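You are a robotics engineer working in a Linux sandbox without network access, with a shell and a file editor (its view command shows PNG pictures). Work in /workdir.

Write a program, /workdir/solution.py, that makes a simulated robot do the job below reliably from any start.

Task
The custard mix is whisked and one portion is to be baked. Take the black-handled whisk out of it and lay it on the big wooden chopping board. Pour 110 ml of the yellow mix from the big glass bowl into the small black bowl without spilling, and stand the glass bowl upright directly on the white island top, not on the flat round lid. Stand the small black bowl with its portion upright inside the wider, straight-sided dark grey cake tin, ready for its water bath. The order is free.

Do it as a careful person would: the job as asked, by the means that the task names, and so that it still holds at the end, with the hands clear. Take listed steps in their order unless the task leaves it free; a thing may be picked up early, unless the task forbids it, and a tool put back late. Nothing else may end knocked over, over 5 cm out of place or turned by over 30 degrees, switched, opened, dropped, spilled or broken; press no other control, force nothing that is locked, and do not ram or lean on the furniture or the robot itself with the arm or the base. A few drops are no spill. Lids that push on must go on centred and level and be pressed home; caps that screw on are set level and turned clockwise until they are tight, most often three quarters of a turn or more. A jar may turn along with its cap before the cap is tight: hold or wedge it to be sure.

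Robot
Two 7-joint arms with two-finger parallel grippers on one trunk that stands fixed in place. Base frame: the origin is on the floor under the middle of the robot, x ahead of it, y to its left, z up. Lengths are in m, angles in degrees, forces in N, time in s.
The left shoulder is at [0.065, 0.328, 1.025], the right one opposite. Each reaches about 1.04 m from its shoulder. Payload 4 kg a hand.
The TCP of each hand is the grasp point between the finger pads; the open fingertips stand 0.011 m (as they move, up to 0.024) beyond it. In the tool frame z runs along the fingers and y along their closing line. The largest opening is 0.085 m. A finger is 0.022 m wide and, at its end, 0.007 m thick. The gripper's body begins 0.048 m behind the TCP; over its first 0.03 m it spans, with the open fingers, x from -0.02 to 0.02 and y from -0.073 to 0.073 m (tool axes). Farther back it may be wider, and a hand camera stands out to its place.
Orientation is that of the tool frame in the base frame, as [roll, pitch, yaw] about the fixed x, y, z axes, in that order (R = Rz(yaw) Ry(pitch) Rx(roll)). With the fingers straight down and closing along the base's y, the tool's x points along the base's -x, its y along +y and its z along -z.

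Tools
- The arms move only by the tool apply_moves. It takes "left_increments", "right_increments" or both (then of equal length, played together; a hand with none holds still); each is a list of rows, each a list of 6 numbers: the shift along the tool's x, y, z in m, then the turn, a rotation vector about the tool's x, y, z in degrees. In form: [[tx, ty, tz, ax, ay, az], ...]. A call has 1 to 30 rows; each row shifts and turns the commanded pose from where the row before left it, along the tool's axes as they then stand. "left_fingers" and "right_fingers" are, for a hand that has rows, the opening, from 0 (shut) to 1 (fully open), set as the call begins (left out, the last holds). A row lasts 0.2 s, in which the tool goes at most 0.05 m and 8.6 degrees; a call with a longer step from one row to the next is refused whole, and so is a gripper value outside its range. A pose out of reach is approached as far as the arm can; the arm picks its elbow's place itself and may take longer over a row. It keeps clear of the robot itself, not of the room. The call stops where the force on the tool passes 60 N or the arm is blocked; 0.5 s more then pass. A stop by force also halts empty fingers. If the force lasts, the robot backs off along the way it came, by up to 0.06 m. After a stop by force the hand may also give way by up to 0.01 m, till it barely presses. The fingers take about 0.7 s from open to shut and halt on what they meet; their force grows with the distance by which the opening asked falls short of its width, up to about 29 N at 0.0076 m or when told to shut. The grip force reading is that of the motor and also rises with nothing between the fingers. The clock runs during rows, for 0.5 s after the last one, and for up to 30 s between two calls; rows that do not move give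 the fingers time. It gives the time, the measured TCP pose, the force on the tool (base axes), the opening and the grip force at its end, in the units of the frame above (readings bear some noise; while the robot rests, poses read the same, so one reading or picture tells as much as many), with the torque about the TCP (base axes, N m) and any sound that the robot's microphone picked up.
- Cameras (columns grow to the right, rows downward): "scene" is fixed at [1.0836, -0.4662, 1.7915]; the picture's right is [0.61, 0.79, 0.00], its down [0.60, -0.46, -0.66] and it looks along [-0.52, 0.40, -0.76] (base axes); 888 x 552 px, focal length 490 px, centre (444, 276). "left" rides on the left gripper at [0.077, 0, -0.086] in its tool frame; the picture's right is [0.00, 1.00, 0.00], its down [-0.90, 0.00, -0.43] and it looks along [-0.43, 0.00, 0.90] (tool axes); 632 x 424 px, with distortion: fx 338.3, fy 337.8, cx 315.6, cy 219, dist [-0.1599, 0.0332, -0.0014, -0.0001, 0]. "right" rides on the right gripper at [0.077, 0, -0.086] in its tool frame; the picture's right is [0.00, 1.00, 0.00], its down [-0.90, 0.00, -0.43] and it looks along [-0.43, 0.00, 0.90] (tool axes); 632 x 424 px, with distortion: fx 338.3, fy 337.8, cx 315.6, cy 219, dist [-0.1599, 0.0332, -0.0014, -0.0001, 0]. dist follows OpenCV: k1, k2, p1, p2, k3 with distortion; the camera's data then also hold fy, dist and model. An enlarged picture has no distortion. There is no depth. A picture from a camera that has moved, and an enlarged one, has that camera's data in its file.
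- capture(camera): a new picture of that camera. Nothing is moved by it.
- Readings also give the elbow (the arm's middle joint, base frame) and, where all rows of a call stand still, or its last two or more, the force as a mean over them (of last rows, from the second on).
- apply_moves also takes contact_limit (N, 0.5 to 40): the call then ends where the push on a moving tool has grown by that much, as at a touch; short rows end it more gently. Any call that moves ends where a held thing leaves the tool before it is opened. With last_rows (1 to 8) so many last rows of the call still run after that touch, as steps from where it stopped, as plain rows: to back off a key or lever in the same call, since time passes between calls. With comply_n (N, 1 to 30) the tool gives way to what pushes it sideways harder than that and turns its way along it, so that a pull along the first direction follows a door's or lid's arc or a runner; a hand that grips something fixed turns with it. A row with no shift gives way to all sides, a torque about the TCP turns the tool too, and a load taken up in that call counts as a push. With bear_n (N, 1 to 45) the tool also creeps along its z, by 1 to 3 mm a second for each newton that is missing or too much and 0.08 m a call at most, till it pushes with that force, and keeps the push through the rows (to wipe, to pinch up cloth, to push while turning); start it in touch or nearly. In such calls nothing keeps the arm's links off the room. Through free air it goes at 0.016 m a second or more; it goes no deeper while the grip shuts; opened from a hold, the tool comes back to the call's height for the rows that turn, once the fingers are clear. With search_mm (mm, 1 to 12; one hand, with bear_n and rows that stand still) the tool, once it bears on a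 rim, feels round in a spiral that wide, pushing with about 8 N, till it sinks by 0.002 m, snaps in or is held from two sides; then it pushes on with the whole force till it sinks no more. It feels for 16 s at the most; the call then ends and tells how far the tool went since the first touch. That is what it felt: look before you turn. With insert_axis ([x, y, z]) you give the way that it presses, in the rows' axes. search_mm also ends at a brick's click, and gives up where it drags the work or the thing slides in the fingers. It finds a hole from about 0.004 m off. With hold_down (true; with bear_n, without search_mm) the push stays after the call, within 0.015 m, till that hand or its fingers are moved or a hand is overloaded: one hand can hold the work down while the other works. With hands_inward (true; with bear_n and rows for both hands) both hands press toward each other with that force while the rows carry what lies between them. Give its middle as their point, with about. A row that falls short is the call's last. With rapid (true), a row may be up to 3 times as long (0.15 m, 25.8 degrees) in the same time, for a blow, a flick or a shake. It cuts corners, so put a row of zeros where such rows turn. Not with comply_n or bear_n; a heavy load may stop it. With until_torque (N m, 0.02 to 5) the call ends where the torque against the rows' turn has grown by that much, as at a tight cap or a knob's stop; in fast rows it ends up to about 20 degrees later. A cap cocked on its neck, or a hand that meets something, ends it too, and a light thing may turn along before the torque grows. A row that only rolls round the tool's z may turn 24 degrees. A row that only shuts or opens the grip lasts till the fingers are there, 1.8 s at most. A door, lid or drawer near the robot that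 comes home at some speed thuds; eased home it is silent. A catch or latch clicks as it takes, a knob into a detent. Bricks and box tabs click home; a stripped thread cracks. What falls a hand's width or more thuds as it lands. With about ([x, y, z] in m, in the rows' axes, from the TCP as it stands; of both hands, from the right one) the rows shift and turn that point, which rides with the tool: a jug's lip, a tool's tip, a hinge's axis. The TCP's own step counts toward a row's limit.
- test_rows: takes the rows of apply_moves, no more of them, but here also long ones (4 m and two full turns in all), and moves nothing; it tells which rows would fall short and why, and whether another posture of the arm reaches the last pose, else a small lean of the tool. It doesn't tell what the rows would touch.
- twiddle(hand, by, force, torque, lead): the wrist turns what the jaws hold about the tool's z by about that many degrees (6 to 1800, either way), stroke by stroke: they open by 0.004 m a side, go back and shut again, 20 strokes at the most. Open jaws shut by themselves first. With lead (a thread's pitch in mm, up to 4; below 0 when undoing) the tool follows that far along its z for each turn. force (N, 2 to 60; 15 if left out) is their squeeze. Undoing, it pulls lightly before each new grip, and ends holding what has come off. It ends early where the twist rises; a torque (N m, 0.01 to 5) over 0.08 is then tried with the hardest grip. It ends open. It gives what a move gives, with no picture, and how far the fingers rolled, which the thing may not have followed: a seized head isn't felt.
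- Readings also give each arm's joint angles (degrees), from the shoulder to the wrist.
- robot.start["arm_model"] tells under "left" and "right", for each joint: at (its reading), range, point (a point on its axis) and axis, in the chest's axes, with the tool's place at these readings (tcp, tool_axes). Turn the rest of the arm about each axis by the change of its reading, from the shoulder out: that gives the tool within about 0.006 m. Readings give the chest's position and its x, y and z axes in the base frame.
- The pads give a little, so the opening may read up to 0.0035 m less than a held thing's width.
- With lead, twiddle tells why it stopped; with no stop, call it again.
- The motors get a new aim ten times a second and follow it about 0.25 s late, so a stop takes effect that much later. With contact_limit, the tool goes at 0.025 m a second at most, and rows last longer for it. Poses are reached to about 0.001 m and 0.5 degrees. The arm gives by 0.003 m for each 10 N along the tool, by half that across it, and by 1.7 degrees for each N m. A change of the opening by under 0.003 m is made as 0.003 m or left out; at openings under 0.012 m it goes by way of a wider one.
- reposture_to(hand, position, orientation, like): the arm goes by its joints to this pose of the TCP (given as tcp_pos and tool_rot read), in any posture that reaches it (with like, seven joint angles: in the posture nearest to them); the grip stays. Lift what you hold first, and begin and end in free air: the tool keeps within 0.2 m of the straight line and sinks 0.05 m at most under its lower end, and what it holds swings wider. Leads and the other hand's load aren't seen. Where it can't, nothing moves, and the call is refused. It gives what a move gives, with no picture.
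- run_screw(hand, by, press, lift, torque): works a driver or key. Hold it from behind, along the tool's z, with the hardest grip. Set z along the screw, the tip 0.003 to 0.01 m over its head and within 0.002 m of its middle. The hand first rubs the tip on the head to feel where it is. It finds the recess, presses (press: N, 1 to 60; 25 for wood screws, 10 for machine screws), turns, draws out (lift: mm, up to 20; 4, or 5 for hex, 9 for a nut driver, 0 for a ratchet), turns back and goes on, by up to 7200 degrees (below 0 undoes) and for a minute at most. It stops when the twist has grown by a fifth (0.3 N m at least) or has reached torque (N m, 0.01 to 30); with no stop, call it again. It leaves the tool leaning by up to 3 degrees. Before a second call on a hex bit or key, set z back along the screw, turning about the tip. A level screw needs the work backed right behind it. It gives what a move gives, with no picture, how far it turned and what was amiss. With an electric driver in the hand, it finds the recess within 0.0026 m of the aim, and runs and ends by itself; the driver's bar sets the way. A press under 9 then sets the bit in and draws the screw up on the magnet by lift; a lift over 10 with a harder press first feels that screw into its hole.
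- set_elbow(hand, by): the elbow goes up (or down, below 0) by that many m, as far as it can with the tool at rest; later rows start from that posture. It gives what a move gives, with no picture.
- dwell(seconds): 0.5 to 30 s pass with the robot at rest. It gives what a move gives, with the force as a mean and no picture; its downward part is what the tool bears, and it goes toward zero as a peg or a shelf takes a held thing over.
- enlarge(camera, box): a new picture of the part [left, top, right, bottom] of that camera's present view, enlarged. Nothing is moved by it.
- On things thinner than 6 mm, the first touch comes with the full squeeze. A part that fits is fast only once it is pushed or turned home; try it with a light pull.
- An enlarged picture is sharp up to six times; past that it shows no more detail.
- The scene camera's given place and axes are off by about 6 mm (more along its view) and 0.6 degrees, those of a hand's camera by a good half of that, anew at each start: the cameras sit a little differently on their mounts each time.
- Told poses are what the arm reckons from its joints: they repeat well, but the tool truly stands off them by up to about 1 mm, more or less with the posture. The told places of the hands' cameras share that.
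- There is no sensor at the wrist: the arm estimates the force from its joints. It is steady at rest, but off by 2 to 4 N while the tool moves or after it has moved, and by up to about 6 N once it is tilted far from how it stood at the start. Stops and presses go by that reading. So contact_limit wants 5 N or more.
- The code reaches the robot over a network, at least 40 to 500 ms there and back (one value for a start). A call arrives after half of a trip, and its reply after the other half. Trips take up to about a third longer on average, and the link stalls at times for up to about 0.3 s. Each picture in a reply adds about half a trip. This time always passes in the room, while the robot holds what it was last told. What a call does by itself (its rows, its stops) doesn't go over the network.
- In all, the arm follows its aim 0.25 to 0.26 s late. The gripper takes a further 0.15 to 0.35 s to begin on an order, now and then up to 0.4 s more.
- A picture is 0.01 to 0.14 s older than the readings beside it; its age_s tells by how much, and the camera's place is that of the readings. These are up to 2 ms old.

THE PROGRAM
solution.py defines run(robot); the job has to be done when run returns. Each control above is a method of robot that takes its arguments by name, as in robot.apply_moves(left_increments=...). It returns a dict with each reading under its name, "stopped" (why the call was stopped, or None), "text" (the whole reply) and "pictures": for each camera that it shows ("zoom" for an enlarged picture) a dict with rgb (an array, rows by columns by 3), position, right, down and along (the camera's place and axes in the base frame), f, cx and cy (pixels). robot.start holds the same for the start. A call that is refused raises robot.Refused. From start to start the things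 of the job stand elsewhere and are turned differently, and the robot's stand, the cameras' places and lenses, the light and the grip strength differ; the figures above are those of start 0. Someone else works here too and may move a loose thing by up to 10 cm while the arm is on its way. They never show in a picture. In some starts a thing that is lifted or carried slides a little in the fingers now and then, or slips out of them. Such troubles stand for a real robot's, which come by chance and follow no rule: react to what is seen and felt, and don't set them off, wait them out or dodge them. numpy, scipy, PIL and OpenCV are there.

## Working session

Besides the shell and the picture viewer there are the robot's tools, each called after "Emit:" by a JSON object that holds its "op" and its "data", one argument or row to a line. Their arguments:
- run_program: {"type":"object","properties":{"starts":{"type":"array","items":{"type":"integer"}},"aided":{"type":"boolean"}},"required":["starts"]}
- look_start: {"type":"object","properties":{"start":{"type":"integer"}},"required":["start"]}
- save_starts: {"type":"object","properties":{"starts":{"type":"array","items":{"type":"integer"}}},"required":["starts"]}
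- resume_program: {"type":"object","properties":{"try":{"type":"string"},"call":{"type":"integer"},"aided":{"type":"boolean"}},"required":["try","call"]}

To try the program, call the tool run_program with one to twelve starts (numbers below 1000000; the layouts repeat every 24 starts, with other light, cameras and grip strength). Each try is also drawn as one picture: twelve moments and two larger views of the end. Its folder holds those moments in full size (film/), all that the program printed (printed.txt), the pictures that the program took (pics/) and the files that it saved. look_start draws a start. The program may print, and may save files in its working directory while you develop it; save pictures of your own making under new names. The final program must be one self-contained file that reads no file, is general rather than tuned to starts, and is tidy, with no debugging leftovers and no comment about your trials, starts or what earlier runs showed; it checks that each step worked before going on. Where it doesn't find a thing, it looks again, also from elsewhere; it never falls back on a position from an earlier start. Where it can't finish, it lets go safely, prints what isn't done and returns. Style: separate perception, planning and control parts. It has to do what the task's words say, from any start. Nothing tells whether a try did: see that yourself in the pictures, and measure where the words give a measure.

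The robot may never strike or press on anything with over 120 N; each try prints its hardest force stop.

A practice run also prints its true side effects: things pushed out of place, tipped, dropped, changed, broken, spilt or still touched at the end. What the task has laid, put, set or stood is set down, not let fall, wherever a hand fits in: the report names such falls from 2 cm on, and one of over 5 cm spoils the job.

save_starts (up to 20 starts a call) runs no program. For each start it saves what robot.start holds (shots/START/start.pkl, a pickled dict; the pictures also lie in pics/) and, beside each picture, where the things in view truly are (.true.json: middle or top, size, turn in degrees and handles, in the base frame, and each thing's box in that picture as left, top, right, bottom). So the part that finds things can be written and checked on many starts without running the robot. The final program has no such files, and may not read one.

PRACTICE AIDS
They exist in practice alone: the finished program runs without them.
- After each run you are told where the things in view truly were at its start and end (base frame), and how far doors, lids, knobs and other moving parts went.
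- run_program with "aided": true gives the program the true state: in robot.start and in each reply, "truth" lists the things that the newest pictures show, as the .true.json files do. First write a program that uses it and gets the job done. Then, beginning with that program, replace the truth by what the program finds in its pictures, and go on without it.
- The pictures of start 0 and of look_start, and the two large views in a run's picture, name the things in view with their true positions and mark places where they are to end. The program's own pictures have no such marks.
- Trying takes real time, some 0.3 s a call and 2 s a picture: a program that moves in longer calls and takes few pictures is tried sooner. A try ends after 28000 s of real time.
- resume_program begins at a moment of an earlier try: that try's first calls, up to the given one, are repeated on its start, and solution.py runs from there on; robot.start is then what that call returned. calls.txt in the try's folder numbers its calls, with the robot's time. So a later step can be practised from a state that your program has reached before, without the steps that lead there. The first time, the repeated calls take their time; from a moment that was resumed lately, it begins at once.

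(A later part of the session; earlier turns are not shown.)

```bash
cd /workdir; cat src/0_head.py src/1_perception.py
```

```text
"""Portion the custard: whisk onto the board, 110 ml into the black bowl, both bowls put down.

The glass bowl is too heavy for one pinch on its rim, so both hands carry and tip it, while the
cameras that ride on them watch the level rise in the black bowl.
Poses are 4 x 4 matrices in the base frame; lengths are in m, angles in degrees, volumes in ml.
"""
from collections import namedtuple
from contextlib import contextmanager, suppress
from functools import cached_property
from itertools import chain, islice, product
from time import process_time

import cv2
import numpy as np
from scipy.ndimage import gaussian_filter1d
from scipy.optimize import least_squares
from scipy.spatial.transform import Rotation

# ======================================================================================
# The things of the job, and geometry
# ======================================================================================

PORTION = 110.0
TOP = 0.910                   # height of the island top
HEADROOM = 1.41               # joints stay below this over the island, where the lamp hangs
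HANDS = ("left", "right")
UP = np.array([0.0, 0.0, 1.0])

# Round vessels: (radius, height over the foot) along the outside and the inside, from foot to rim.
Vessel = namedtuple("Vessel", "name outside inside")
GLASS = Vessel("glass bowl",
               np.array([(0.045, 0.0), (0.065, 0.013), (0.078, 0.025), (0.088, 0.035), (0.098, 0.05),
                         (0.106, 0.07), (0.111, 0.086), (0.1168, 0.091)]),
               np.array([(0.035, 0.004), (0.05, 0.008), (0.062, 0.015), (0.075, 0.025), (0.084, 0.035),
                         (0.094, 0.05), (0.102, 0.07), (0.107, 0.085), (0.112, 0.093)]))
BLACK = Vessel("black bowl",
               np.array([(0.041, 0.0), (0.054, 0.028), (0.0634, 0.070)]),
               np.array([(0.040, 0.022), (0.049, 0.026), (0.0530, 0.030), (0.0624, 0.070)]))
TIN = Vessel("cake tin",
             np.array([(0.101, 0.0), (0.1045, 0.074)]),
             np.array([(0.095, 0.004), (0.098, 0.074)]))
LID_RADIUS, LID_FLOOR = 0.134, 0.003
BOARD_SIZE, BOARD_TOP = (0.304, 0.404), TOP + 0.05
HANDLE_LENGTH, HANDLE_WIDTH = 0.112, 0.033
WHISK_MIDDLE = 0.088          # from the middle of the handle to the middle of the whisk


class Trouble(Exception):
    """A step could not be done."""


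def rim_of(vessel):
    """Radius and height of a vessel's rim."""
    return vessel.outside[-1]


def unit(vector):
    vector = np.asarray(vector, float)
    return vector / np.linalg.norm(vector, axis=-1, keepdims=True)


def radial(azimuth):
    """Level unit vectors at the given azimuths."""
    angle = np.radians(azimuth)
    return np.stack([np.cos(angle), np.sin(angle), np.zeros_like(angle)], -1)


def azimuth_of(vector):
    return float(np.degrees(np.arctan2(vector[1], vector[0])))


def level_distance(a, b):
    return np.linalg.norm(np.asarray(a)[..., :2] - np.asarray(b)[..., :2], axis=-1)


def turn(vector):
    return Rotation.from_rotvec(np.asarray(vector, float), degrees=True).as_matrix()


def turn_vector(matrix):
    return Rotation.from_matrix(matrix).as_rotvec(degrees=True)


def tipped(heading, tilt):
    """Axes that face along the heading and are tipped forward by the tilt."""
    return turn([0, 0, heading]) @ turn([0, tilt, 0])


def axes_from(z_axis, x_axis):
    z_axis = unit(z_axis)
    x_axis = unit(x_axis - z_axis * (x_axis @ z_axis))
    return np.column_stack([x_axis, np.cross(z_axis, x_axis), z_axis])


def pose_of(position, axes=None):
    pose = np.eye(4)
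    pose[:3, 3] = position
    if axes is not None:
        pose[:3, :3] = axes
    return pose


def shifted(pose, shift):
    return pose_of(pose[:3, 3] + shift, pose[:3, :3])


def carried(pose, points):
    """Points given in a pose's frame, in the base frame."""
    return np.asarray(points) @ pose[:3, :3].T + pose[:3, 3]


def pose_gap(a, b):
    """Distance and angle between two poses."""
    return np.linalg.norm(a[:3, 3] - b[:3, 3]), np.linalg.norm(turn_vector(a[:3, :3].T @ b[:3, :3]))


def blend(a, b, share):
    step = turn_vector(a[:3, :3].T @ b[:3, :3])
    return pose_of(a[:3, 3] + share * (b[:3, 3] - a[:3, 3]), a[:3, :3] @ turn(share * step))


def rim_frame(vessel, foot, heading=0.0):
    """Pose of the middle of the rim of a vessel that stands upright on the given foot point."""
    return pose_of(foot + rim_of(vessel)[1] * UP, tipped(heading, 0.0))


def tilt_of(pose):
    return float(np.degrees(np.arccos(np.clip(pose[2, 2], -1.0, 1.0))))


def volume_below(vessel, level, tilt=0.0):
    """What a tipped vessel holds under a level, given as a height over the middle of its rim."""
    heights = np.linspace(vessel.inside[0, 1], vessel.inside[-1, 1], 400)
    radii = np.interp(heights, vessel.inside[:, 1], vessel.inside[:, 0])
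    angle = np.radians(max(tilt, 0.2))
    shore = ((heights - rim_of(vessel)[1]) * np.cos(angle) - level) / np.sin(angle)
    share = np.clip(shore / radii, -1.0, 1.0)
    areas = radii ** 2 * (np.arccos(share) - share * np.sqrt(1.0 - share ** 2))
    return float(areas.sum() * (heights[1] - heights[0]) * 1e6)


# ======================================================================================
# Perception: from pictures to places and levels
# ======================================================================================

WORK_AREA = (np.array([0.22, -0.62]), np.array([1.05, 0.62]))

BEAD = 0.1125                 # radius of the middle of the glass bowl's rim
FRONT_ARCS = {"left": np.arange(-72.0, 55.0, 3.0), "right": np.arange(-54.0, 73.0, 3.0)}

WALL_STEP = 0.0002            # between the heights at which a wall is searched for the custard's shore

# The black bowl during the pour: where it stands, and what is in it once its floor is covered.
Sighting = namedtuple("Sighting", "foot volume")


def ramp(values, low, high):
    return np.clip((values - low) / (high - low), 0.0, 1.0)


class View:
    """A picture with its camera model. Whatever is hidden or outside the picture reads as NaN."""

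    def __init__(self, picture, covers=(), mount_error=0.0):
        self.rgb = np.asarray(picture["rgb"], np.float32)
        self.age = picture.get("age_s", 0.0)
        self.origin = np.asarray(picture["position"], float) + mount_error
        self.axes = np.array([picture["right"], picture["down"], picture["along"]], float)
        self.focal = np.array([picture["f"], picture.get("fy", picture["f"])], float)
        self.centre = np.array([picture["cx"], picture["cy"]], float)
        self.dist = np.asarray(picture.get("dist", np.zeros(5)), float)
        self.size = np.array(self.rgb.shape[1::-1])
        self.hidden = np.zeros(self.rgb.shape[:2], np.uint8)
        for corners in covers:
            pixels = self.project(corners, clip=True)
            cv2.fillConvexPoly(self.hidden, cv2.convexHull(pixels.round().astype(np.int32)), 1)

    def project(self, points, clip=False):
        local = (np.asarray(points, float) - self.origin) @ self.axes.T
        flat = local[..., :2] / np.maximum(local[..., 2:], 1e-3)
        spread = (flat ** 2).sum(-1, keepdims=True)
        k1, k2, p1, p2, k3 = self.dist
        near = np.minimum(spread, 2.2)
        skew = 2 * flat.prod(-1, keepdims=True) * [p1, p2] + (near + 2 * flat ** 2) * [p2, p1]
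        bent = flat * (1 + near * (k1 + near * (k2 + near * k3))) + np.where(spread < 2.2, skew, 0.0)
        pixels = self.centre + self.focal * bent
        return np.clip(pixels, -1e4, 1e4) if clip else np.where(local[..., 2:] > 0.01, pixels, -1e4)

    def rays(self, pixels):
        matrix = np.array([[self.focal[0], 0, self.centre[0]], [0, self.focal[1], self.centre[1]], [0, 0, 1]])
        flat = cv2.undistortPoints(np.asarray(pixels, float).reshape(-1, 1, 2), matrix, self.dist)[:, 0]
        return unit(np.column_stack([flat, np.ones(len(flat))]) @ self.axes)

    def sample(self, image, points):
        pixels = np.clip(self.project(points), -1e4, 1e4).astype(np.float32)
        shape = pixels.shape[:-1]
        pixels = pixels.reshape(-1, shape[-1], 2)
        values = cv2.remap(image, pixels, None, cv2.INTER_LINEAR, borderMode=cv2.BORDER_CONSTANT,
                           borderValue=float("nan"))
        return values.reshape(shape)

    def masked(self, image):
        return np.where(self.hidden, np.nan, image).astype(np.float32)

    @cached_property
    def smooth(self):
        return cv2.GaussianBlur(self.rgb, (0, 0), 0.8) + 1.0

    @cached_property
    def white(self):
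        """Brightness of the lit island top."""
        return float(np.percentile(self.smooth[::4, ::4].max(-1), 92))

    @cached_property
    def light(self):
        """Logarithm of the brightness, 0 for the lit island top."""
        return self.masked(np.log((self.smooth.max(-1) + 10.0) / (self.white + 10.0)))

    @cached_property
    def shade(self):
        """Like light, but from all three colours, which shows clear glass against a glaring top."""
        return self.masked(np.log((self.smooth.mean(-1) + 10.0) / (self.white + 10.0)))

    @cached_property
    def yellow(self):
        red, green, blue = cv2.split(self.smooth)
        return self.masked(ramp(green / red, 0.58, 0.66) * ramp(blue / green, 0.70, 0.50)
                           * ramp(red / self.white, 0.25, 0.40))

    @cached_property
    def wood(self):
        red, green, blue = cv2.split(self.smooth)
        return self.masked(ramp(green / red, 0.70, 0.64) * ramp(blue / green, 0.62, 0.52)
                           * ramp(red / self.white, 0.22, 0.32))

    @cached_property
    def busy(self):
        """Strength of the edges, per pixel."""
        shade = np.log(cv2.GaussianBlur(self.smooth.mean(-1), (0, 0), 0.8) + 10.0)
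        return self.masked(np.hypot(cv2.Sobel(shade, -1, 1, 0), cv2.Sobel(shade, -1, 0, 1)) / 8.0)

    @cached_property
    def bare(self):
        """1 where the picture shows plain white top."""
        pale = self.smooth.min(-1) > np.maximum(0.38 * self.white, 0.62 * self.smooth.max(-1))
        return self.masked(pale & (np.nan_to_num(self.busy, nan=1.0) < 0.035))


def finger_corners(tool, opening):
    """Corners of a box around each finger of a hand."""
    gap = opening / 2
    tip = 0.029 - 0.013 * (opening / 0.085) ** 2
    outline = [(0.014, gap - 0.004, tip), (0.014, gap + 0.015, tip), (0.016, gap - 0.004, tip - 0.05),
               (0.016, gap + 0.024, tip - 0.04)]
    links = [(0.016, gap - 0.004, tip - 0.05), (0.024, gap + 0.02, tip - 0.04), (0.024, 0.078, -0.05),
             (0.024, 0.0, -0.05)]
    return [carried(tool, [(end * x, side * y, z) for x, y, z in part for end in (-1, 1)])
            for side in (-1, 1) for part in (outline, links)]


def hull_of(vessel, rim, margin=0.005):
    """Points around a vessel whose rim has the given pose."""
    spokes = radial(np.arange(0.0, 360.0, 10.0))
    return carried(rim, np.concatenate([(radius + margin) * spokes + (height - rim_of(vessel)[1]) * UP
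                                        for radius, height in vessel.outside[[0, -2, -1]]]))


def grid_over(area, step, height):
    xs, ys = (np.arange(low, high + step / 2, step) for low, high in zip(*area))
    return np.stack([*np.meshgrid(xs, ys, indexing="ij"), np.full((len(xs), len(ys)), height)], -1)


def area_around(point, reach):
    return WORK_AREA if point is None else (point[:2] - reach, point[:2] + reach)


def mean_seen(values, unseen):
    """Mean along the last axis, with a fixed value for what is out of sight."""
    return np.nan_to_num(values, nan=unseen).mean(-1)


def best_of(places, scores):
    index = np.unravel_index(np.argmax(scores), scores.shape)
    return places[index].copy(), float(scores[index])


# ---- rims ----------------------------------------------------------------------------

def rim_rays(view, image, rim, radius, azimuths, reach, least):
    """Rays to the edge near a circle where the image gets brighter outward."""
    offsets = np.linspace(-reach, reach, 41)
    spokes = radial(azimuths)
    profile = view.sample(image, carried(rim, (radius + offsets)[:, None] * spokes[:, None]))
    width = max(1.0, 0.0004 / (offsets[1] - offsets[0]))
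    slope = np.nan_to_num(gaussian_filter1d(profile, width, axis=1, order=1, mode="nearest"))
    peak = slope[:, 1:-1].argmax(1) + 1
    rows = np.arange(len(peak))
    before, top, after = (slope[rows, peak + k] for k in (-1, 0, 1))
    fine = np.clip(0.5 * (before - after) / np.minimum(before - 2 * top + after, -1e-9), -1, 1)
    found = offsets[peak] + fine * (offsets[1] - offsets[0])
    strong = top / (offsets[1] - offsets[0]) * 0.001 > least
    return (carried(rim, (radius + found)[:, None] * spokes) - view.origin)[strong]


def plane_radius(origin, rays, rim):
    """How far from the middle of a rim the rays cross its plane."""
    normal, offset = rim[:3, 2], rim[:3, 3] - origin
    return np.linalg.norm(rays * ((offset @ normal) / (rays @ normal))[..., None] - offset, axis=-1)


def fit_rim(sights, radius, place, slack, reaches, least):
    """Fit a circle to its edges in one or more views.

    sights are (view, image, azimuths); place makes the circle's pose of the unknowns, which start at
    zero and are expected within slack. Returns the pose and the share of the edge that agrees with it.
    """
    slack = np.asarray(slack, float)
    unknowns = np.zeros(len(slack))
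    for reach in reaches:
        rim = place(unknowns * slack)
        edges = [(view.origin, rim_rays(view, image, rim, radius, azimuths, reach, least))
                 for view, image, azimuths in sights]

        def misfit(trial):
            pose = place(trial * slack)
            gaps = [plane_radius(origin, rays, pose) - radius for origin, rays in edges]
            return np.concatenate([*gaps, 0.0005 * trial]) * 1000.0

        fit = least_squares(misfit, unknowns, loss="cauchy", f_scale=max(0.4, reach * 120), max_nfev=25)
        unknowns = fit.x
    agreeing = np.sum(np.abs(fit.fun[:-len(slack)]) < 1.3)
    return place(unknowns * slack), agreeing / max(1, sum(len(azimuths) for _, _, azimuths in sights))


# ---- the dark vessels ----------------------------------------------------------------

def outline_of(view, vessel, feet, azimuths):
    """Outline of upright vessels as seen in the plane of their rim, and where the rim itself forms it."""
    spokes = radial(azimuths)
    radii, heights = vessel.outside.T
    eye = view.origin[2] - feet.reshape(-1, 3)[0, 2]
    scales = (eye - heights[-1]) / (eye - heights)
    middles = view.origin + scales[:, None] * (feet[..., None, :] + heights[:, None] * UP - view.origin)
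    widest = (middles @ spokes.T + (scales * radii)[:, None]).argmax(-2)
    middle = np.take_along_axis(middles, widest[..., None], axis=-2)
    return middle + (scales * radii)[widest][..., None] * spokes, widest == len(radii) - 1


def spot_dark_vessel(view, vessel, area, floor=TOP, step=0.008):
    """Likeliest foot point of a dark vessel within an area, and a score from 0 to 1."""
    feet = grid_over(area, step, floor)
< truncated lines 352-363 >
... = np.arange(0.0, 360.0, 3.0)
    radius, height = rim_of(vessel)
    _, against_top = outline_of(view, vessel, rim[:3, 3] - height * UP, azimuths)
    return fit_rim([(view, view.light, azimuths[against_top])], radius,
                   lambda shift: pose_of(rim[:3, 3] + shift), slack, reaches, 0.08)


def find_dark_vessel(view, vessel, near=None, reach=0.15, floor=TOP):
    """Foot point of the black bowl or the cake tin, or None."""
    foot, score = spot_dark_vessel(view, vessel, area_around(near, reach), floor)
    if score < 0.4:
        return None
    rim, agreeing = fit_dark_rim(view, vessel, rim_frame(vessel, foot), (0.02, 0.02, 1e-5))
    return np.append(rim[:2, 3], floor) if agreeing > 0.3 else None


# ---- the glass bowl ------------------------------------------------------------------

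def spot_custard(view, area, radius):
    """Middle of a round yellow pool of about that radius, and a score from 0 to 1."""
    places = grid_over(area, 0.008, TOP + 0.04)
    spokes = radius * radial(np.arange(0.0, 360.0, 20.0))
    pool = np.concatenate([share * spokes for share in (0.35, 0.63, 0.83)])
    around = np.concatenate([share * spokes for share in (1.15, 1.45)])
    inside = mean_seen(view.sample(view.yellow, places[..., None, :] + pool), 0.3)
    outside = mean_seen(view.sample(view.yellow, places[..., None, :] + around), 0.15)
    return best_of(places, inside - outside)


def bead_strengths(view, rim, azimuths, offsets, blur):
    """How much like the glass bowl's thin rim the picture looks, at offsets across the rim's expected line."""
    points = carried(rim, BEAD * radial(azimuths))
    normals = unit(np.cross(radial(azimuths + 90.0) @ rim[:3, :3].T, points - view.origin))
    step = offsets[1] - offsets[0]
    profile = view.sample(view.shade, points[:, None] + offsets[:, None] * normals[:, None])
    profile = gaussian_filter1d(profile, 0.001 / step, axis=1)
    inner, outer = (np.roll(profile, side * round(0.005 / step), axis=1) - profile for side in (1, -1))
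    ridge = np.nan_to_num(np.maximum(np.minimum(inner, outer), -np.maximum(inner, outer)))
    ridge = np.maximum(ridge, 0.0)
    ridge /= gaussian_filter1d(ridge, 0.002 / step, axis=1) + 0.03
    return gaussian_filter1d(ridge, blur / step, axis=1), points, normals


def fit_glass_rim(sights, rim, spans):
    """Pose of the glass bowl's rim near a guess, and how well the pictures bear it out.

    sights are (view, azimuths); spans tell how far it may be off along its x, y and z and about its x and y.
    """
    spans = np.asarray(spans, float)
    count = {2: 31, 3: 17, 4: 11, 5: 9}[np.count_nonzero(spans)]
    grid = np.stack(np.meshgrid(*(np.linspace(-1, 1, count) if span else [0.0] for span in spans)), -1).reshape(-1, 5)
    offsets = np.arange(-0.045, 0.045, 0.0004)
    moved = np.zeros(5)
    for scale, blur in ((1.0, 0.0015), (0.4, 0.0008), (0.15, 0.0004)):
        trials = grid * scale * spans
        support = 0.0
        for view, azimuths in sights:
            strengths, points, normals = bead_strengths(view, rim, azimuths, offsets, blur)
            levers = np.column_stack([normals @ rim[:3, :3],
                                      np.radians(np.cross(points - rim[:3, 3], normals) @ rim[:3, :2])])
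            cells = np.clip((trials @ levers.T - offsets[0]) / 0.0004 + 0.5, 0, len(offsets) - 1).astype(int)
            support = support + strengths[np.arange(len(azimuths)), cells].mean(1) / len(sights)
        best = np.argmax(support - 0.02 * ((moved + grid * scale) ** 2).sum(1))
        moved += grid[best] * scale
        rim = rim @ pose_of(trials[best, :3], turn([*trials[best, 3:], 0.0]))
    return rim, float(support[best])


def find_glass(view, near=None, reach=0.15):
    """Foot point of the standing glass bowl, or None."""
    pool, score = spot_custard(view, area_around(near, reach), 0.087)
    if score < 0.3:
        return None
    foot = np.append(pool[:2], TOP + LID_FLOOR)
    rim, support = fit_glass_rim([(view, np.arange(0.0, 360.0, 4.0))], rim_frame(GLASS, foot), (0.03, 0.03, 0, 0, 0))
    return np.append(rim[:2, 3], foot[2]) if support > 0.25 else None


def rim_seen_by_each(views, rim):
    """Middle of the standing glass bowl's rim as each hand sees it from over its grip; None if it has gone."""
    fits = {hand: fit_glass_rim([(views[hand], FRONT_ARCS[hand])], rim, (0.022, 0.022, 0.01, 0, 0)) for hand in HANDS}
    middles = {hand: seen[:3, 3] for hand, (seen, support) in fits.items() if support > 0.6}
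    return middles if len(middles) == 2 and level_distance(*middles.values()) < 0.025 else None


def find_held_glass(views, rim):
    """Pose of the rim of the glass bowl between the hands, where it may have swung or sunk; or None."""
    sights = [(views[hand], FRONT_ARCS[hand]) for hand in HANDS]
    best = (None, 0.4)
    for roll, pitch, sunk in ((0, 0, 0.0), (0, 11, 0.005), (0, -11, 0.005), (7, 0, 0.012), (-7, 0, 0.012)):
        guess = rim @ pose_of(-sunk * UP, turn([roll, pitch, 0.0]))
        best = max(best, fit_glass_rim(sights, guess, (0.009, 0.004, 0.009, 5.0, 7.0)), key=lambda fit: fit[1])
        if best[1] > 0.6:
            break
    return best[0]


def black_bowl_under_lip(views, foot):
    """Foot point of the black bowl as seen past and through the held glass bowl; None if it has gone."""
    fits = [fit_dark_rim(view, BLACK, rim_frame(BLACK, foot), (0.02, 0.02, 1e-5)) for view in views.values()]
    middles = [rim[:2, 3] for rim, agreeing in fits if agreeing > 0.33 and level_distance(rim[:3, 3], foot) < 0.025]
    return np.append(np.mean(middles, axis=0), foot[2]) if middles else None


# ---- levels --------------------------------------------------------------------------

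def wall_of(view, vessel, rim, azimuths):
    """Points up the inner wall at each azimuth: in the rim's frame, and in the base frame where in sight."""
    heights = np.arange(vessel.inside[0, 1], vessel.inside[-1, 1], WALL_STEP)
    radii = np.interp(heights, vessel.inside[:, 1], vessel.inside[:, 0])
    local = radii[:, None] * radial(azimuths)[:, None] + (heights - rim_of(vessel)[1])[:, None] * UP
    wall = carried(rim, local)
    in_sight = plane_radius(view.origin, wall - view.origin, rim) < vessel.inside[-1, 0] + 0.0005
    return local, np.where(in_sight[..., None], wall, view.origin)


def fall_of(profiles, blur):
    """How much the values fall for each mm up the wall."""
    slope = gaussian_filter1d(profiles, blur / WALL_STEP, axis=1, order=1, mode="nearest")
    return np.nan_to_num(-slope) * 0.001 / WALL_STEP


def custard_in_glass(views, rim):
    """Volume of custard in the held glass bowl, or None."""
    shore = []
    for hand, azimuths in (("left", np.arange(-50.0, 15.0, 2.0)), ("right", np.arange(-15.0, 50.0, 2.0))):
        local, wall = wall_of(views[hand], GLASS, rim, azimuths)
        fall = fall_of(views[hand].sample(views[hand].yellow, wall), 0.0006)
        shore.extend(local[np.arange(len(fall)), fall.argmax(1)][fall.max(1) > 0.17])
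    return volume_below(GLASS, np.median(shore @ rim[2, :3]), tilt_of(rim)) if len(shore) > 15 else None


def custard_in_black_bowl(view, foot):
    """What a close view shows of the black bowl near a foot point; None if it is not there.

    The shore is the highest sharp line that runs level round the wall and has custard under it. Shadows
    and glints on the custard lie lower, and its mirror image on the wall is dim and has no sharp edge.
    """
    rim, agreeing = fit_dark_rim(view, BLACK, rim_frame(BLACK, foot), (0.02, 0.02, 0.01))
    if agreeing < 0.25:
        return None
    foot = np.append(rim[:2, 3], foot[2])
    local, wall = wall_of(view, BLACK, rim, azimuth_of(foot - view.origin) + np.arange(-80.0, 80.1))
    red, green, blue = (view.sample(view.masked(channel), wall) for channel in cv2.split(view.smooth))
    glow = np.log(np.maximum((red + green) / 2 - blue, 0.0) + 25.0)
    custard = np.nan_to_num(ramp(blue / red, 0.75, 0.6) * ramp(red / view.white, 0.2, 0.3))
    edges = ramp(fall_of(glow, 0.0004) - fall_of(glow, 0.0012), 0.0, 0.04) * np.roll(custard, 8, axis=1)
    votes = gaussian_filter1d(edges.sum(0), 2.0)
    strong = np.flatnonzero(votes > max(15.0, 0.3 * votes.max()))
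    if not len(strong):
        return Sighting(foot, None)
    shore = max(strong[strong > strong[-1] - 11], key=votes.__getitem__)
    return Sighting(foot, volume_below(BLACK, local[0, shore, 2]))


def portion_in_tin(view, near, reach):
    """Whether a pool as small as the black bowl's lies within the cake tin; None if the tin is not seen."""
    tin = find_dark_vessel(view, TIN, near, reach)
    if tin is None:
        return None
    pool, score = spot_custard(view, area_around(tin, 0.1), 0.05)
    return score > 0.35 and level_distance(pool, tin) < 0.05


# ---- the board, the whisk and the free top -------------------------------------------

def find_board(view, near=None, reach=0.15, least=0.45):
    """Pose of the middle of the chopping board's top, with x across its short side, or None."""
    low, high = area_around(near, reach)
    step = 0.008
    half = np.linalg.norm(high - low) / 2 + 0.3
    square = grid_over((np.full(2, -half), np.full(2, half)), step, 0.0)
    inner = tuple(int(side / step) // 2 * 2 + 1 for side in BOARD_SIZE[::-1])
    outer = tuple(cells + 12 for cells in inner)
    best = (least, None)
    for heading in np.arange(-90.0, 90.0, 3.0):
        axes = tipped(heading, 0.0)
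        places = carried(pose_of(np.append((low + high) / 2, BOARD_TOP), axes), square)
        wood = np.nan_to_num(view.sample(view.wood, places), nan=0.3)
        on, around = (cv2.boxFilter(wood, -1, size, normalize=False) for size in (inner, outer))
        scores = on / np.prod(inner) - 0.5 * (around - on) / (np.prod(outer) - np.prod(inner))
        within = np.all((places[..., :2] >= low) & (places[..., :2] <= high), -1)
        middle, score = best_of(places, np.where(within, scores, 0.0))
        if score > best[0]:
            best = (score, pose_of(middle, axes))
    return best[1]


def dark_bars(view, darkest, distance):
    """Dark, oblong blobs about as thick as the handle: the rays to the two ends of each, and its width as an angle."""
    def thicker_than(mask, width):
        size = int(width * view.focal[0] / distance) // 2 * 2 + 1
        return cv2.morphologyEx(mask, cv2.MORPH_OPEN, cv2.getStructuringElement(cv2.MORPH_ELLIPSE, (size, size)))

    dark = (np.nan_to_num(view.light, nan=-9.0) < darkest).astype(np.uint8)
    dark = cv2.morphologyEx(dark, cv2.MORPH_CLOSE, np.ones((5, 5), np.uint8))
    slim = thicker_than(dark & ~thicker_than(dark, 0.06) & ~view.hidden, 0.016)
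    bars = []
    for contour in cv2.findContours(slim, cv2.RETR_EXTERNAL, cv2.CHAIN_APPROX_NONE)[0]:
        pixels = contour[:, 0].astype(float)
        if pixels.min() < 2 or np.any(pixels.max(0) > view.size - 3):
            continue
        local = view.rays(pixels) @ view.axes.T
        flat = local[:, :2] / local[:, 2:]
        middle = flat.mean(0)
        along, across = np.linalg.svd(flat - middle, full_matrices=False)[2]
        length, width = (flat - middle) @ along, (flat - middle) @ across
        if np.ptp(length) > 1.8 * np.ptp(width):
            inset = 0.25 * np.ptp(width)
            ends = [np.append(middle + along * end, 1.0) for end in (length.min() + inset, length.max() - inset)]
            bars.append((unit(np.array(ends) @ view.axes), np.ptp(width)))
    return bars


def meeting_point(origins, rays):
    """The point nearest to two rays, and how far apart they pass."""
    depths = np.linalg.lstsq(np.column_stack([rays[0], -rays[1]]), origins[1] - origins[0], rcond=None)[0]
    points = [origin + depth * ray for origin, depth, ray in zip(origins, depths, rays)]
    return (points[0] + points[1]) / 2, np.linalg.norm(points[0] - points[1])


def wires_beyond(views, front, axis):
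    """Share of the fan beyond a handle's front end that the pictures show full of thin lines."""
    spread = axis + np.linspace(-0.2, 0.2, 21)[:, None] * unit(np.cross(UP, axis))
    fan = front + np.linspace(0.025, 0.085, 20)[:, None, None] * spread
    return np.mean([np.nan_to_num(ramp(view.sample(view.busy, fan), 0.012, 0.03), nan=0.2) for view in views])


def find_whisk(views, height):
    """Middle of the whisk's handle and the direction toward its wires, from two views; or None.

    The rear of the handle may be lost against something dark, so it is reckoned from the front.
    """
    origins = [view.origin for view in views]
    full = HANDLE_LENGTH - 0.012
    best = (3.0, None)
    for darkest in (-0.75, -0.95, -1.15):
        bars = [dark_bars(view, darkest, view.origin[2] - height) for view in views]
        for (rays_a, width), (rays_b, _), order_a, order_b in product(*bars, (1, -1), (1, -1)):
            (rear, rear_gap), (front, front_gap) = (meeting_point(origins, pair)
                                                    for pair in zip(rays_a[::order_a], rays_b[::order_b]))
            length, axis = np.linalg.norm(front - rear), unit(front - rear)
            handle = front - axis * full / 2
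            thickness = width * ((handle - origins[0]) @ views[0].axes[2])
            misfit = np.linalg.norm([front_gap / 0.004, rear_gap / 0.012, (thickness - HANDLE_WIDTH) / 0.005,
                                     (length - full) / (0.008 if length > full else 0.022)])
            heights = np.array([handle[2], handle[2] + 0.17 * axis[2]]) - TOP
            if misfit < best[0] and 0.006 < heights.min() and heights.max() < 0.2:
                amiss = max(0.0, 0.8 - wires_beyond(views, front, axis), wires_beyond(views, rear, -axis) - 0.5)
                misfit = np.hypot(misfit, amiss / 0.1)
                best = min(best, (misfit, (handle, axis)), key=lambda candidate: candidate[0])
    return best[1]


def handle_is_at(view, handle, axis):
    """Whether a close view shows the dark handle along that line."""
    line = handle + np.linspace(-0.03, 0.035, 14)[:, None] * axis
    across = np.array([-0.006, 0.0, 0.006])[:, None, None] * unit(np.cross(axis, handle - view.origin))
    return np.mean(np.nan_to_num(view.sample(view.light, line + across), nan=-1.0) < -0.55) > 0.85


def clearance_map(views, bowl=None):
    """Places on the island top, and how far each is from anything but plain top or the given black bowl."""
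    step = 0.004
    places = grid_over((WORK_AREA[0], WORK_AREA[1] + [0.15, 0.0]), step, TOP)
    bare = np.any([np.nan_to_num(view.sample(view.bare, places)) > 0.5 for view in views], axis=0)
    if bowl is not None:
        bare |= (level_distance(places, bowl) < rim_of(BLACK)[0] + 0.015) & (places[..., 0] > bowl[0] - 0.04)
    _, labels, stats, _ = cv2.connectedComponentsWithStats((~bare).astype(np.uint8))
    bare |= (stats[:, cv2.CC_STAT_AREA] < 8)[labels]
    padded = np.pad(bare, 1).astype(np.uint8)
    return places, step * cv2.distanceTransform(padded, cv2.DIST_L2, 5)[1:-1, 1:-1]
```

```bash
cd /workdir; sed -n 205,228p src/1_perception.py; cat src/2_planning.py
```

```text
    middle = np.take_along_axis(middles, widest[..., None], axis=-2)
    return middle + (scales * radii)[widest][..., None] * spokes, widest == len(radii) - 1


def spot_dark_vessel(view, vessel, area, floor=TOP, step=0.008):
    """Likeliest foot point of a dark vessel within an area, and a score from 0 to 1."""
    feet = grid_over(area, step, floor)
    azimuths = np.arange(0.0, 360.0, 12.0)
    outline, _ = outline_of(view, vessel, feet, azimuths)
    margin = step * radial(azimuths)
    outer, inner = view.sample(view.light, outline + margin), view.sample(view.light, outline - margin)
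    deeper = view.sample(view.light, outline - 1.8 * margin)
    dark = ramp(np.fmax(inner, deeper), -0.45, -0.75)
    return best_of(feet, mean_seen(ramp(outer - inner, 0.1, 0.5) * dark, 0.15))


def fit_dark_rim(view, vessel, rim, slack, reaches=(0.010, 0.004, 0.002)):
    """Refine the place of a dark vessel's rim; slack tells how far it may be off along x, y and z."""
    azimuths = np.arange(0.0, 360.0, 3.0)
    radius, height = rim_of(vessel)
    _, against_top = outline_of(view, vessel, rim[:3, 3] - height * UP, azimuths)
    return fit_rim([(view, view.light, azimuths[against_top])], radius,
                   lambda shift: pose_of(rim[:3, 3] + shift), slack, reaches, 0.08)


# ======================================================================================
# Planning: from places to poses of the hands, and from levels to tilts
# ======================================================================================

TRAVEL = TOP + 0.24           # empty fingers pass over everything at this height
CARRY = TOP + 0.10            # the foot of a carried bowl passes over the others at this height
WHISK_CARRY = TOP + 0.185     # and so does the whisk
CAMERA = np.array([0.077, 0.0, -0.086])
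SIGHT = unit([-0.24, 0.0, 0.97])              # a line of sight well clear of the fingers, in tool axes
LIP_SHORT, BELLY_GAP = 0.020, 0.006           # lip short of the black bowl's middle, belly over its rim
LEAST_MARGIN = 6.0                            # to a joint's limit

# A pinch on a rim: where, the slope of the wall there, the openings before and after, and the least width it reads.
Pinch = namedtuple("Pinch", "radius depth slope opening release thinnest")
PINCHES = {GLASS.name: Pinch(0.1066, 0.014, 19.0, 0.45, 0.45, 0.003),
           BLACK.name: Pinch(0.0615, 0.002, 13.0, 0.38, 0.25, 0.0008)}


class Arm:
    """Kinematic model of one arm."""

    def __init__(self, start, hand):
        model = start["arm_model"][hand]
        chest = pose_of(start["chest position"], np.transpose(start["chest axes"]))
        self.rest, self.limits = np.radians(model["at"]), np.radians(model["range"])
        self.limits[3, 0] = np.radians(15.0)
        self.points = carried(chest, model["point"])
        self.axes = unit(model["axis"]) @ chest[:3, :3].T
        self.tool = chest @ pose_of(model["tcp"], axes_from(model["tool_axes"][2], np.array(model["tool_axes"][0])))
        self.shoulder = self.points[1]

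    def forward(self, joints):
        """Pose of the tool, and a point and the direction of each joint's axis."""
        turns = Rotation.from_rotvec(self.axes * (joints - self.rest)[:, None]).as_matrix()
        moved, points, axes = np.eye(4), [], []
        for point, axis, rotation in zip(self.points, self.axes, turns):
            points.append(carried(moved, point))
            axes.append(moved[:3, :3] @ axis)
            moved = moved @ pose_of(point - rotation @ point, rotation)
        return moved @ self.tool, np.array(points), np.array(axes)

    def solve(self, pose, joints=None):
        """Joint angles that come nearest to a pose, away from their limits."""
        if joints is None:
            joints = np.radians([self.bearing(pose[:3, 3]) * self.axes[0, 2], 20, 0, 90, 0, 50, -40])
        middle, half = self.limits.mean(1), np.ptp(self.limits, axis=1) / 2
        for count in range(50):
            tool, points, axes = self.forward(joints)
            miss = np.append(pose[:3, 3] - tool[:3, 3], 0.3 * np.radians(turn_vector(pose[:3, :3] @ tool[:3, :3].T)))
            jacobian = np.vstack([np.cross(axes, tool[:3, 3] - points).T, 0.3 * axes.T])
            inverse = jacobian.T @ np.linalg.inv(jacobian @ jacobian.T + 1e-4 * np.eye(6))
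            inward = -0.25 * ((joints - middle) / half) ** 9 * (count < 40)
            step = inverse @ miss + inward - inverse @ (jacobian @ inward)
            joints = np.clip(joints + step * min(1.0, 0.3 / (np.abs(step).max() + 1e-9)), *self.limits.T)
            if np.abs(step).max() < 0.003:
                break
        return joints

    def reaches(self, poses):
        """Whether the arm takes these poses one after the other, at ease and under the lamp."""
        joints = None
        for pose in poses:
            joints = self.solve(pose, joints)
            tool, points, _ = self.forward(joints)
            distance, angle = pose_gap(tool, pose)
            margin = np.degrees(np.abs(self.limits - joints[:, None]).min())
            too_high = np.any((points[:, 0] > 0.47) & (points[:, 2] > HEADROOM))
            if distance > 0.002 or angle > 1.0 or margin < LEAST_MARGIN or too_high:
                return False
        return True

    def bearing(self, point):
        return azimuth_of(point - self.shoulder)


def straight(start, goal, stride=0.04, spin=7.0):
    """Poses along a straight line, one for each row."""
    distance, angle = pose_gap(start, goal)
    count = int(max(distance / stride, angle / spin)) + 1
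    return [blend(start, goal, (k + 1) / count) for k in range(count)]


def eased(start, goal, stride=0.011, spin=1.7):
    """Like straight, but starting and ending gently."""
    distance, angle = pose_gap(start, goal)
    count = min(30, int(max(distance / stride, angle / spin)) + 2)
    return [blend(start, goal, (1 - np.cos(np.pi * (k + 1) / count)) / 2) for k in range(count)]


def overhead(start, goal):
    """A path that rises, crosses above everything on the island and comes down to the goal."""
    if level_distance(start[:3, 3], goal[:3, 3]) < 0.02 and pose_gap(start, goal)[1] < 10:
        return straight(start, goal)
    stops = [start, *(shifted(pose, max(0.0, TRAVEL - pose[2, 3]) * UP) for pose in (start, goal)), goal]
    return [pose for a, b in zip(stops, stops[1:]) if not np.allclose(a, b) for pose in straight(a, b)]


def leaning(heading, lean):
    """Tool axes with the fingers down and leaning forward, and the camera in front."""
    return tipped(heading, -lean) @ np.diag([1.0, -1.0, -1.0])


def station(arm):
    """Where a hand waits, out of the way of the other."""
    side = np.sign(arm.shoulder[1])
    return pose_of([0.38, 0.06 + 0.32 * side, TRAVEL + 0.04], leaning(0.0, 25.0))


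def viewpoint(arm, target):
    """A pose from which the hand's camera looks down at a point; None if the arm has none."""
    for lean in (30.0, 15.0, 45.0, 0.0, 60.0):
        axes = leaning(0.5 * arm.bearing(target), lean)
        sight, mount = axes @ SIGHT, axes @ CAMERA
        distance = max(0.24, (TRAVEL + mount[2] - target[2]) / -sight[2])
        pose = pose_of(target - distance * sight - mount, axes)
        if arm.reaches([pose]):
            return pose
    return None


def survey_points(arm):
    """Points to look at, one after the other, to see all of an arm's side of the island."""
    side = np.sign(arm.shoulder[1])
    return [np.array([x, side * y, TOP + 0.05]) for x, y in
            ((0.5, 0.3), (0.68, 0.34), (0.66, 0.1), (0.5, 0.05), (0.85, 0.15), (0.55, 0.5))]


# ---- the whisk -----------------------------------------------------------------------

def over_board(board, points):
    return np.all(np.abs(carried(np.linalg.inv(board), points)[..., :2]) < np.array(BOARD_SIZE) / 2)


def lies_on(board, handle, axis):
    return over_board(board, handle + np.outer([-0.035, 0.2], axis)) and abs(handle[2] - BOARD_TOP - 0.015) < 0.025


def whisk_grip(arm, handle, axis, board, glass):
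    """Pose of the fingers astride the handle, a little toward the wires; None if out of reach."""
    point = handle + 0.02 * axis + 0.004 * UP
    beneath = BOARD_TOP if over_board(board, point) else TOP
    if level_distance(point, glass) < BEAD + 0.025 and point[2] > BOARD_TOP + 0.04:
        beneath = rim_frame(GLASS, glass)[2, 3]
    point[2] = max(point[2], beneath + 0.026)
    facing = axis if axis @ radial(0.5 * arm.bearing(point)) > 0 else -axis
    rising = np.degrees(np.arcsin(max(facing[2], 0.0)))
    for lean in rising + np.array([0.0, 10.0, -10.0, 20.0, 30.0]):
        pose = pose_of(point, leaning(azimuth_of(facing), lean))
        if arm.reaches([shifted(pose, 0.06 * UP), pose]):
            return pose
    return None


def whisk_lift(grip, axis, glass):
    """Path that raises the whisk and brings it just past level, since it droops in the fingers.

    Out of the custard it first goes toward the middle of the bowl, and rests there to drain.
    """
    slope = np.degrees(np.arcsin(-axis[2]))
    place, ahead = np.append(grip[:2, 3], WHISK_CARRY), radial(azimuth_of(axis))
    in_custard = slope > 10.0 and level_distance(place + 0.15 * ahead, glass) < BEAD
    if in_custard:
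        place = place + np.clip((glass - place) @ ahead - 0.095, 0.0, 0.045) * ahead
    raised = pose_of(place, turn(np.cross(ahead, UP) * (slope + 4.0)) @ grip[:3, :3])
    halfway = pose_of(place, blend(grip, raised, 0.45)[:3, :3])
    return straight(grip, halfway, 0.01, 4.0) + [halfway] * 12 * int(in_custard) + straight(halfway, raised, 0.01, 4.0)


def whisk_lay(arm, axes, axis, board):
    """Pose of the hand that lays the whisk slantwise across the middle of the board; or None."""
    for slant in (55.0, 40.0, 75.0):
        headings = azimuth_of(board[:3, 0]) + np.array([-slant, slant, 180.0 - slant, slant - 180.0])
        swings = (headings - azimuth_of(axis) + 180.0) % 360.0 - 180.0
        for swing in sorted(swings, key=lambda angle: abs(azimuth_of(turn(angle * UP) @ axes[:, 0]) + 20.0)):
            point = board[:3, 3] - (WHISK_MIDDLE - 0.02) * radial(azimuth_of(axis) + swing)
            pose = pose_of(point + 0.026 * UP, turn(swing * UP) @ axes)
            if arm.reaches([shifted(pose, (WHISK_CARRY - pose[2, 3]) * UP), pose]):
                return pose
    return None


# ---- the bowls -----------------------------------------------------------------------

def rim_grip(vessel, azimuth, lean):
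    """Pose of a hand that pinches the wall at an azimuth, leaning along the rim; in the rim's frame."""
    pinch = PINCHES[vessel.name]
    out, slope, lean = radial(azimuth), np.radians(pinch.slope), np.radians(lean)
    down = -UP * np.cos(slope) - out * np.sin(slope)
    ahead = np.cross(out, UP) * np.sign(azimuth)
    return pose_of(pinch.radius * out - pinch.depth * UP,
                   axes_from(down * np.cos(lean) + ahead * np.sin(lean), ahead))


def off_the_rim(vessel, rim, grip, distance=0.05):
    """The hand's pose drawn back along the wall until its fingertips are over the rim."""
    slope = np.radians(PINCHES[vessel.name].slope)
    back = UP * np.cos(slope) + unit(grip[:3, 3] * [1, 1, 0]) * np.sin(slope)
    return rim @ shifted(grip, distance * back)


# The bowl hangs balanced between these two pinches.
GLASS_GRIPS = {"left": rim_grip(GLASS, 87.0, 45.0), "right": rim_grip(GLASS, -87.0, 45.0)}


def can_hold_glass(arms, rims):
    """Whether both hands can hold the glass bowl in these poses, clear of the robot itself."""
    columns = [np.zeros(3), *(arm.shoulder for arm in arms.values())]
    return (min(level_distance(rim[:3, 3], column) for rim in rims for column in columns) > 0.21
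            and all(arms[hand].reaches([rim @ GLASS_GRIPS[hand] for rim in rims]) for hand in HANDS))


def glass_heading(arms, foot):
    """Which way the hands face when they take up or put down the glass bowl there; or None."""
    for heading in (0.0, 15.0, -15.0, 30.0, -30.0):
        if can_hold_glass(arms, [rim_frame(GLASS, foot + rise * UP, heading) for rise in (CARRY - TOP, 0.0)]):
            return heading
    return None


def pouring_pose(bowl, heading, tilt):
    """Pose of the glass bowl's rim when its lip is over the black bowl that has this foot point."""
    axes = tipped(heading, tilt)
    front = np.insert(GLASS.outside - [0.0, rim_of(GLASS)[1]], 1, 0.0, axis=1) @ axes.T
    middle = bowl - LIP_SHORT * radial(heading) - front[-1]
    middle[2] = bowl[2] + rim_of(BLACK)[1] + BELLY_GAP - front[:, 2].min()
    return pose_of(middle, axes)


def pouring_heading(arms, bowl, steepest):
    """Which way to pour into the black bowl, tipping up to the given tilt; or None."""
    for heading in (0.0, 15.0, 30.0, -15.0, 45.0, -30.0, 60.0):
        if can_hold_glass(arms, [pouring_pose(bowl, heading, tilt) for tilt in (15.0, 28.0, steepest)]):
            return heading
    return None


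def black_bowl_heading(arms, grips, foot, neighbours=()):
    """Which way the hands face when they take up or put down the black bowl there; or None."""
    facing = np.mean([0.5 * arms[hand].bearing(foot) for hand in grips])
    for heading in facing + np.array([0.0, 12.0, -12.0, 25.0, -25.0, 50.0, -50.0]):
        high, low = (rim_frame(BLACK, np.append(foot[:2], height), heading) for height in (CARRY, foot[2]))
        free = all(level_distance((low @ grip)[:3, 3], place) > rim_of(vessel)[0] + 0.04
                   for grip in grips.values() for vessel, place in neighbours)
        if free and all(arms[hand].reaches([high @ grip, low @ grip]) for hand, grip in grips.items()):
            return heading
    return None


def black_bowl_ways(arms, start, goal, neighbours):
    """Grips that can move the black bowl between two foot points, with the heading at the start.

    Two hands are steadier, so they come first. The far hand reaches farther the more it leans.
    """
    near, far = sorted(HANDS, key=lambda hand: level_distance(arms[hand].shoulder, (start + goal) / 2))
    side = np.sign(arms[near].shoulder[1])
    pairs = [{near: rim_grip(BLACK, 72.0 * side, 20.0), far: rim_grip(BLACK, -72.0 * side, lean)}
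             for lean in (35.0, 45.0, 51.0, 57.0)]
    singles = [{hand: rim_grip(BLACK, 90.0 * outward, lean)} for hand, outer in ((near, side), (far, -side))
               for lean, outward in ((25.0, outer), (25.0, -outer), (12.0, outer), (32.0, outer), (0.0, outer))]

    def ways(choices):
        for grips in choices:
            heading = black_bowl_heading(arms, grips, start, neighbours)
            if heading is not None and black_bowl_heading(arms, grips, goal) is not None:
                yield grips, heading

    return chain(islice(ways(pairs), 1), ways(singles))


def free_spots(places, room, board, keep_off, near):
    """Places on the island top with room to spare, the best first; keep_off lists (point, distance)."""
    off_board = np.abs(carried(np.linalg.inv(board), places)[..., :2]) - np.array(BOARD_SIZE) / 2
    room = np.minimum(room, np.linalg.norm(np.maximum(off_board, 0.0), axis=-1) - 0.115)
    for point, distance in keep_off:
        room = np.minimum(room, level_distance(places, point) - distance)
    merit = np.where(room > 0.0, np.minimum(room, 0.03) + 0.05 * (1.0 - level_distance(places, near)), 0.0)
    for _ in range(40):
        place, best = best_of(places, merit)
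        if best <= 0.0:
            return
        merit[level_distance(places, place) < 0.025] = 0.0
        yield place


# ---- the pour ------------------------------------------------------------------------

TILTS = np.arange(5.0, 66.0)
CAPACITIES = np.array([volume_below(GLASS, -GLASS.inside[-1, 0] * np.sin(np.radians(tilt)), tilt)
                       for tilt in TILTS])


def brimming_tilt(volume):
    """The tilt at which so much custard stands level with the lip of the glass bowl."""
    return float(np.interp(-volume, -CAPACITIES, TILTS))


class Flow:
    """How custard runs over the lip. Many guesses at the fill and the runniness are weighed by the levels seen."""

    STEP, HEAD = 0.1, 50.0        # s; ml over the lip at which a guess's rate holds
    DELAY, LAG = 0.5, 1.1         # s until the custard lands, and s in which it spreads to the far wall
    CLING = 50.0                  # ml that stand over the lip without running
    BRISK, LAST = 32.0, 8.0       # ml that may be about to run: at most, and as the portion is reached

    def __init__(self, fill, poured, time, tilt):
        errors, rates = np.meshgrid(np.arange(-170.0, 150.0, 1.5), [20.0, 30.0, 45.0])
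        self.fills, self.rates = fill - self.CLING + errors.ravel(), rates.ravel()
        self.doubt = 4.0 * np.log1p((errors.ravel() / 75.0) ** 2) + (np.log(self.rates / 30.0) / 0.4) ** 2
        self.before = poured
        self.tilts, self.levels = [(time, tilt)], []

    def tipped(self, begin, end, tilt):
        self.tilts += [(begin, self.tilts[-1][1]), (end, tilt)]

    def saw(self, time, volume):
        """Note a level; none to be seen means that the floor is still bare, unless it was covered before."""
        if volume is not None or max([self.before, *(level or 0.0 for _, level in self.levels)]) < 30.0:
            self.levels.append((time, volume))

    def guesses(self, time):
        """For each guess: what it has in the black bowl or on the way by then, and how badly it fits."""
        times = np.arange(self.tilts[0][0], time + self.STEP, self.STEP)
        rooms = np.interp(np.interp(times, *np.transpose(self.tilts)), TILTS, CAPACITIES)
        gone, shown = np.zeros(len(self.fills)), [np.zeros(len(self.fills))]
        for room in rooms:
            gone += self.STEP * self.rates * (np.maximum(self.fills - gone - room, 0.0) / self.HEAD) ** 1.5
            shown.append(shown[-1] + (gone - shown[-1]) * self.STEP / self.LAG)
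        cost = self.doubt.copy()
        for moment, volume in self.levels:
            expected = self.before + shown[np.searchsorted(times, moment - self.DELAY)]
            if volume is None:
                miss = np.maximum(expected - 24.0, 0.0) / 4.0
            else:
                miss = (volume + 0.25 * max(0.0, 60.0 - volume) - expected) / (3.0 + 0.15 * max(0.0, 60.0 - volume))
            cost += np.exp((moment - time) / 10.0) * 4.0 * (np.sqrt(1.0 + miss ** 2 / 2.0) - 1.0)
        return self.before + gone, cost - cost.min()

    def poured(self, time):
        """What will be in the black bowl if the flow is cut at that time."""
        poured, cost = self.guesses(time)
        return float(np.average(poured, weights=np.exp(-cost / 2.0)))

    def wanted_tilt(self, time):
        """A tilt for that time that pours neither too fast nor too much, even by the fullest likely guess."""
        poured, cost = self.guesses(time)
        fullest = np.argmax(np.where(cost < 2.0, self.fills, 0.0))
        aim = min(poured[fullest] + self.BRISK, PORTION + self.LAST)
        return brimming_tilt(self.fills[fullest] + self.before - aim)
```

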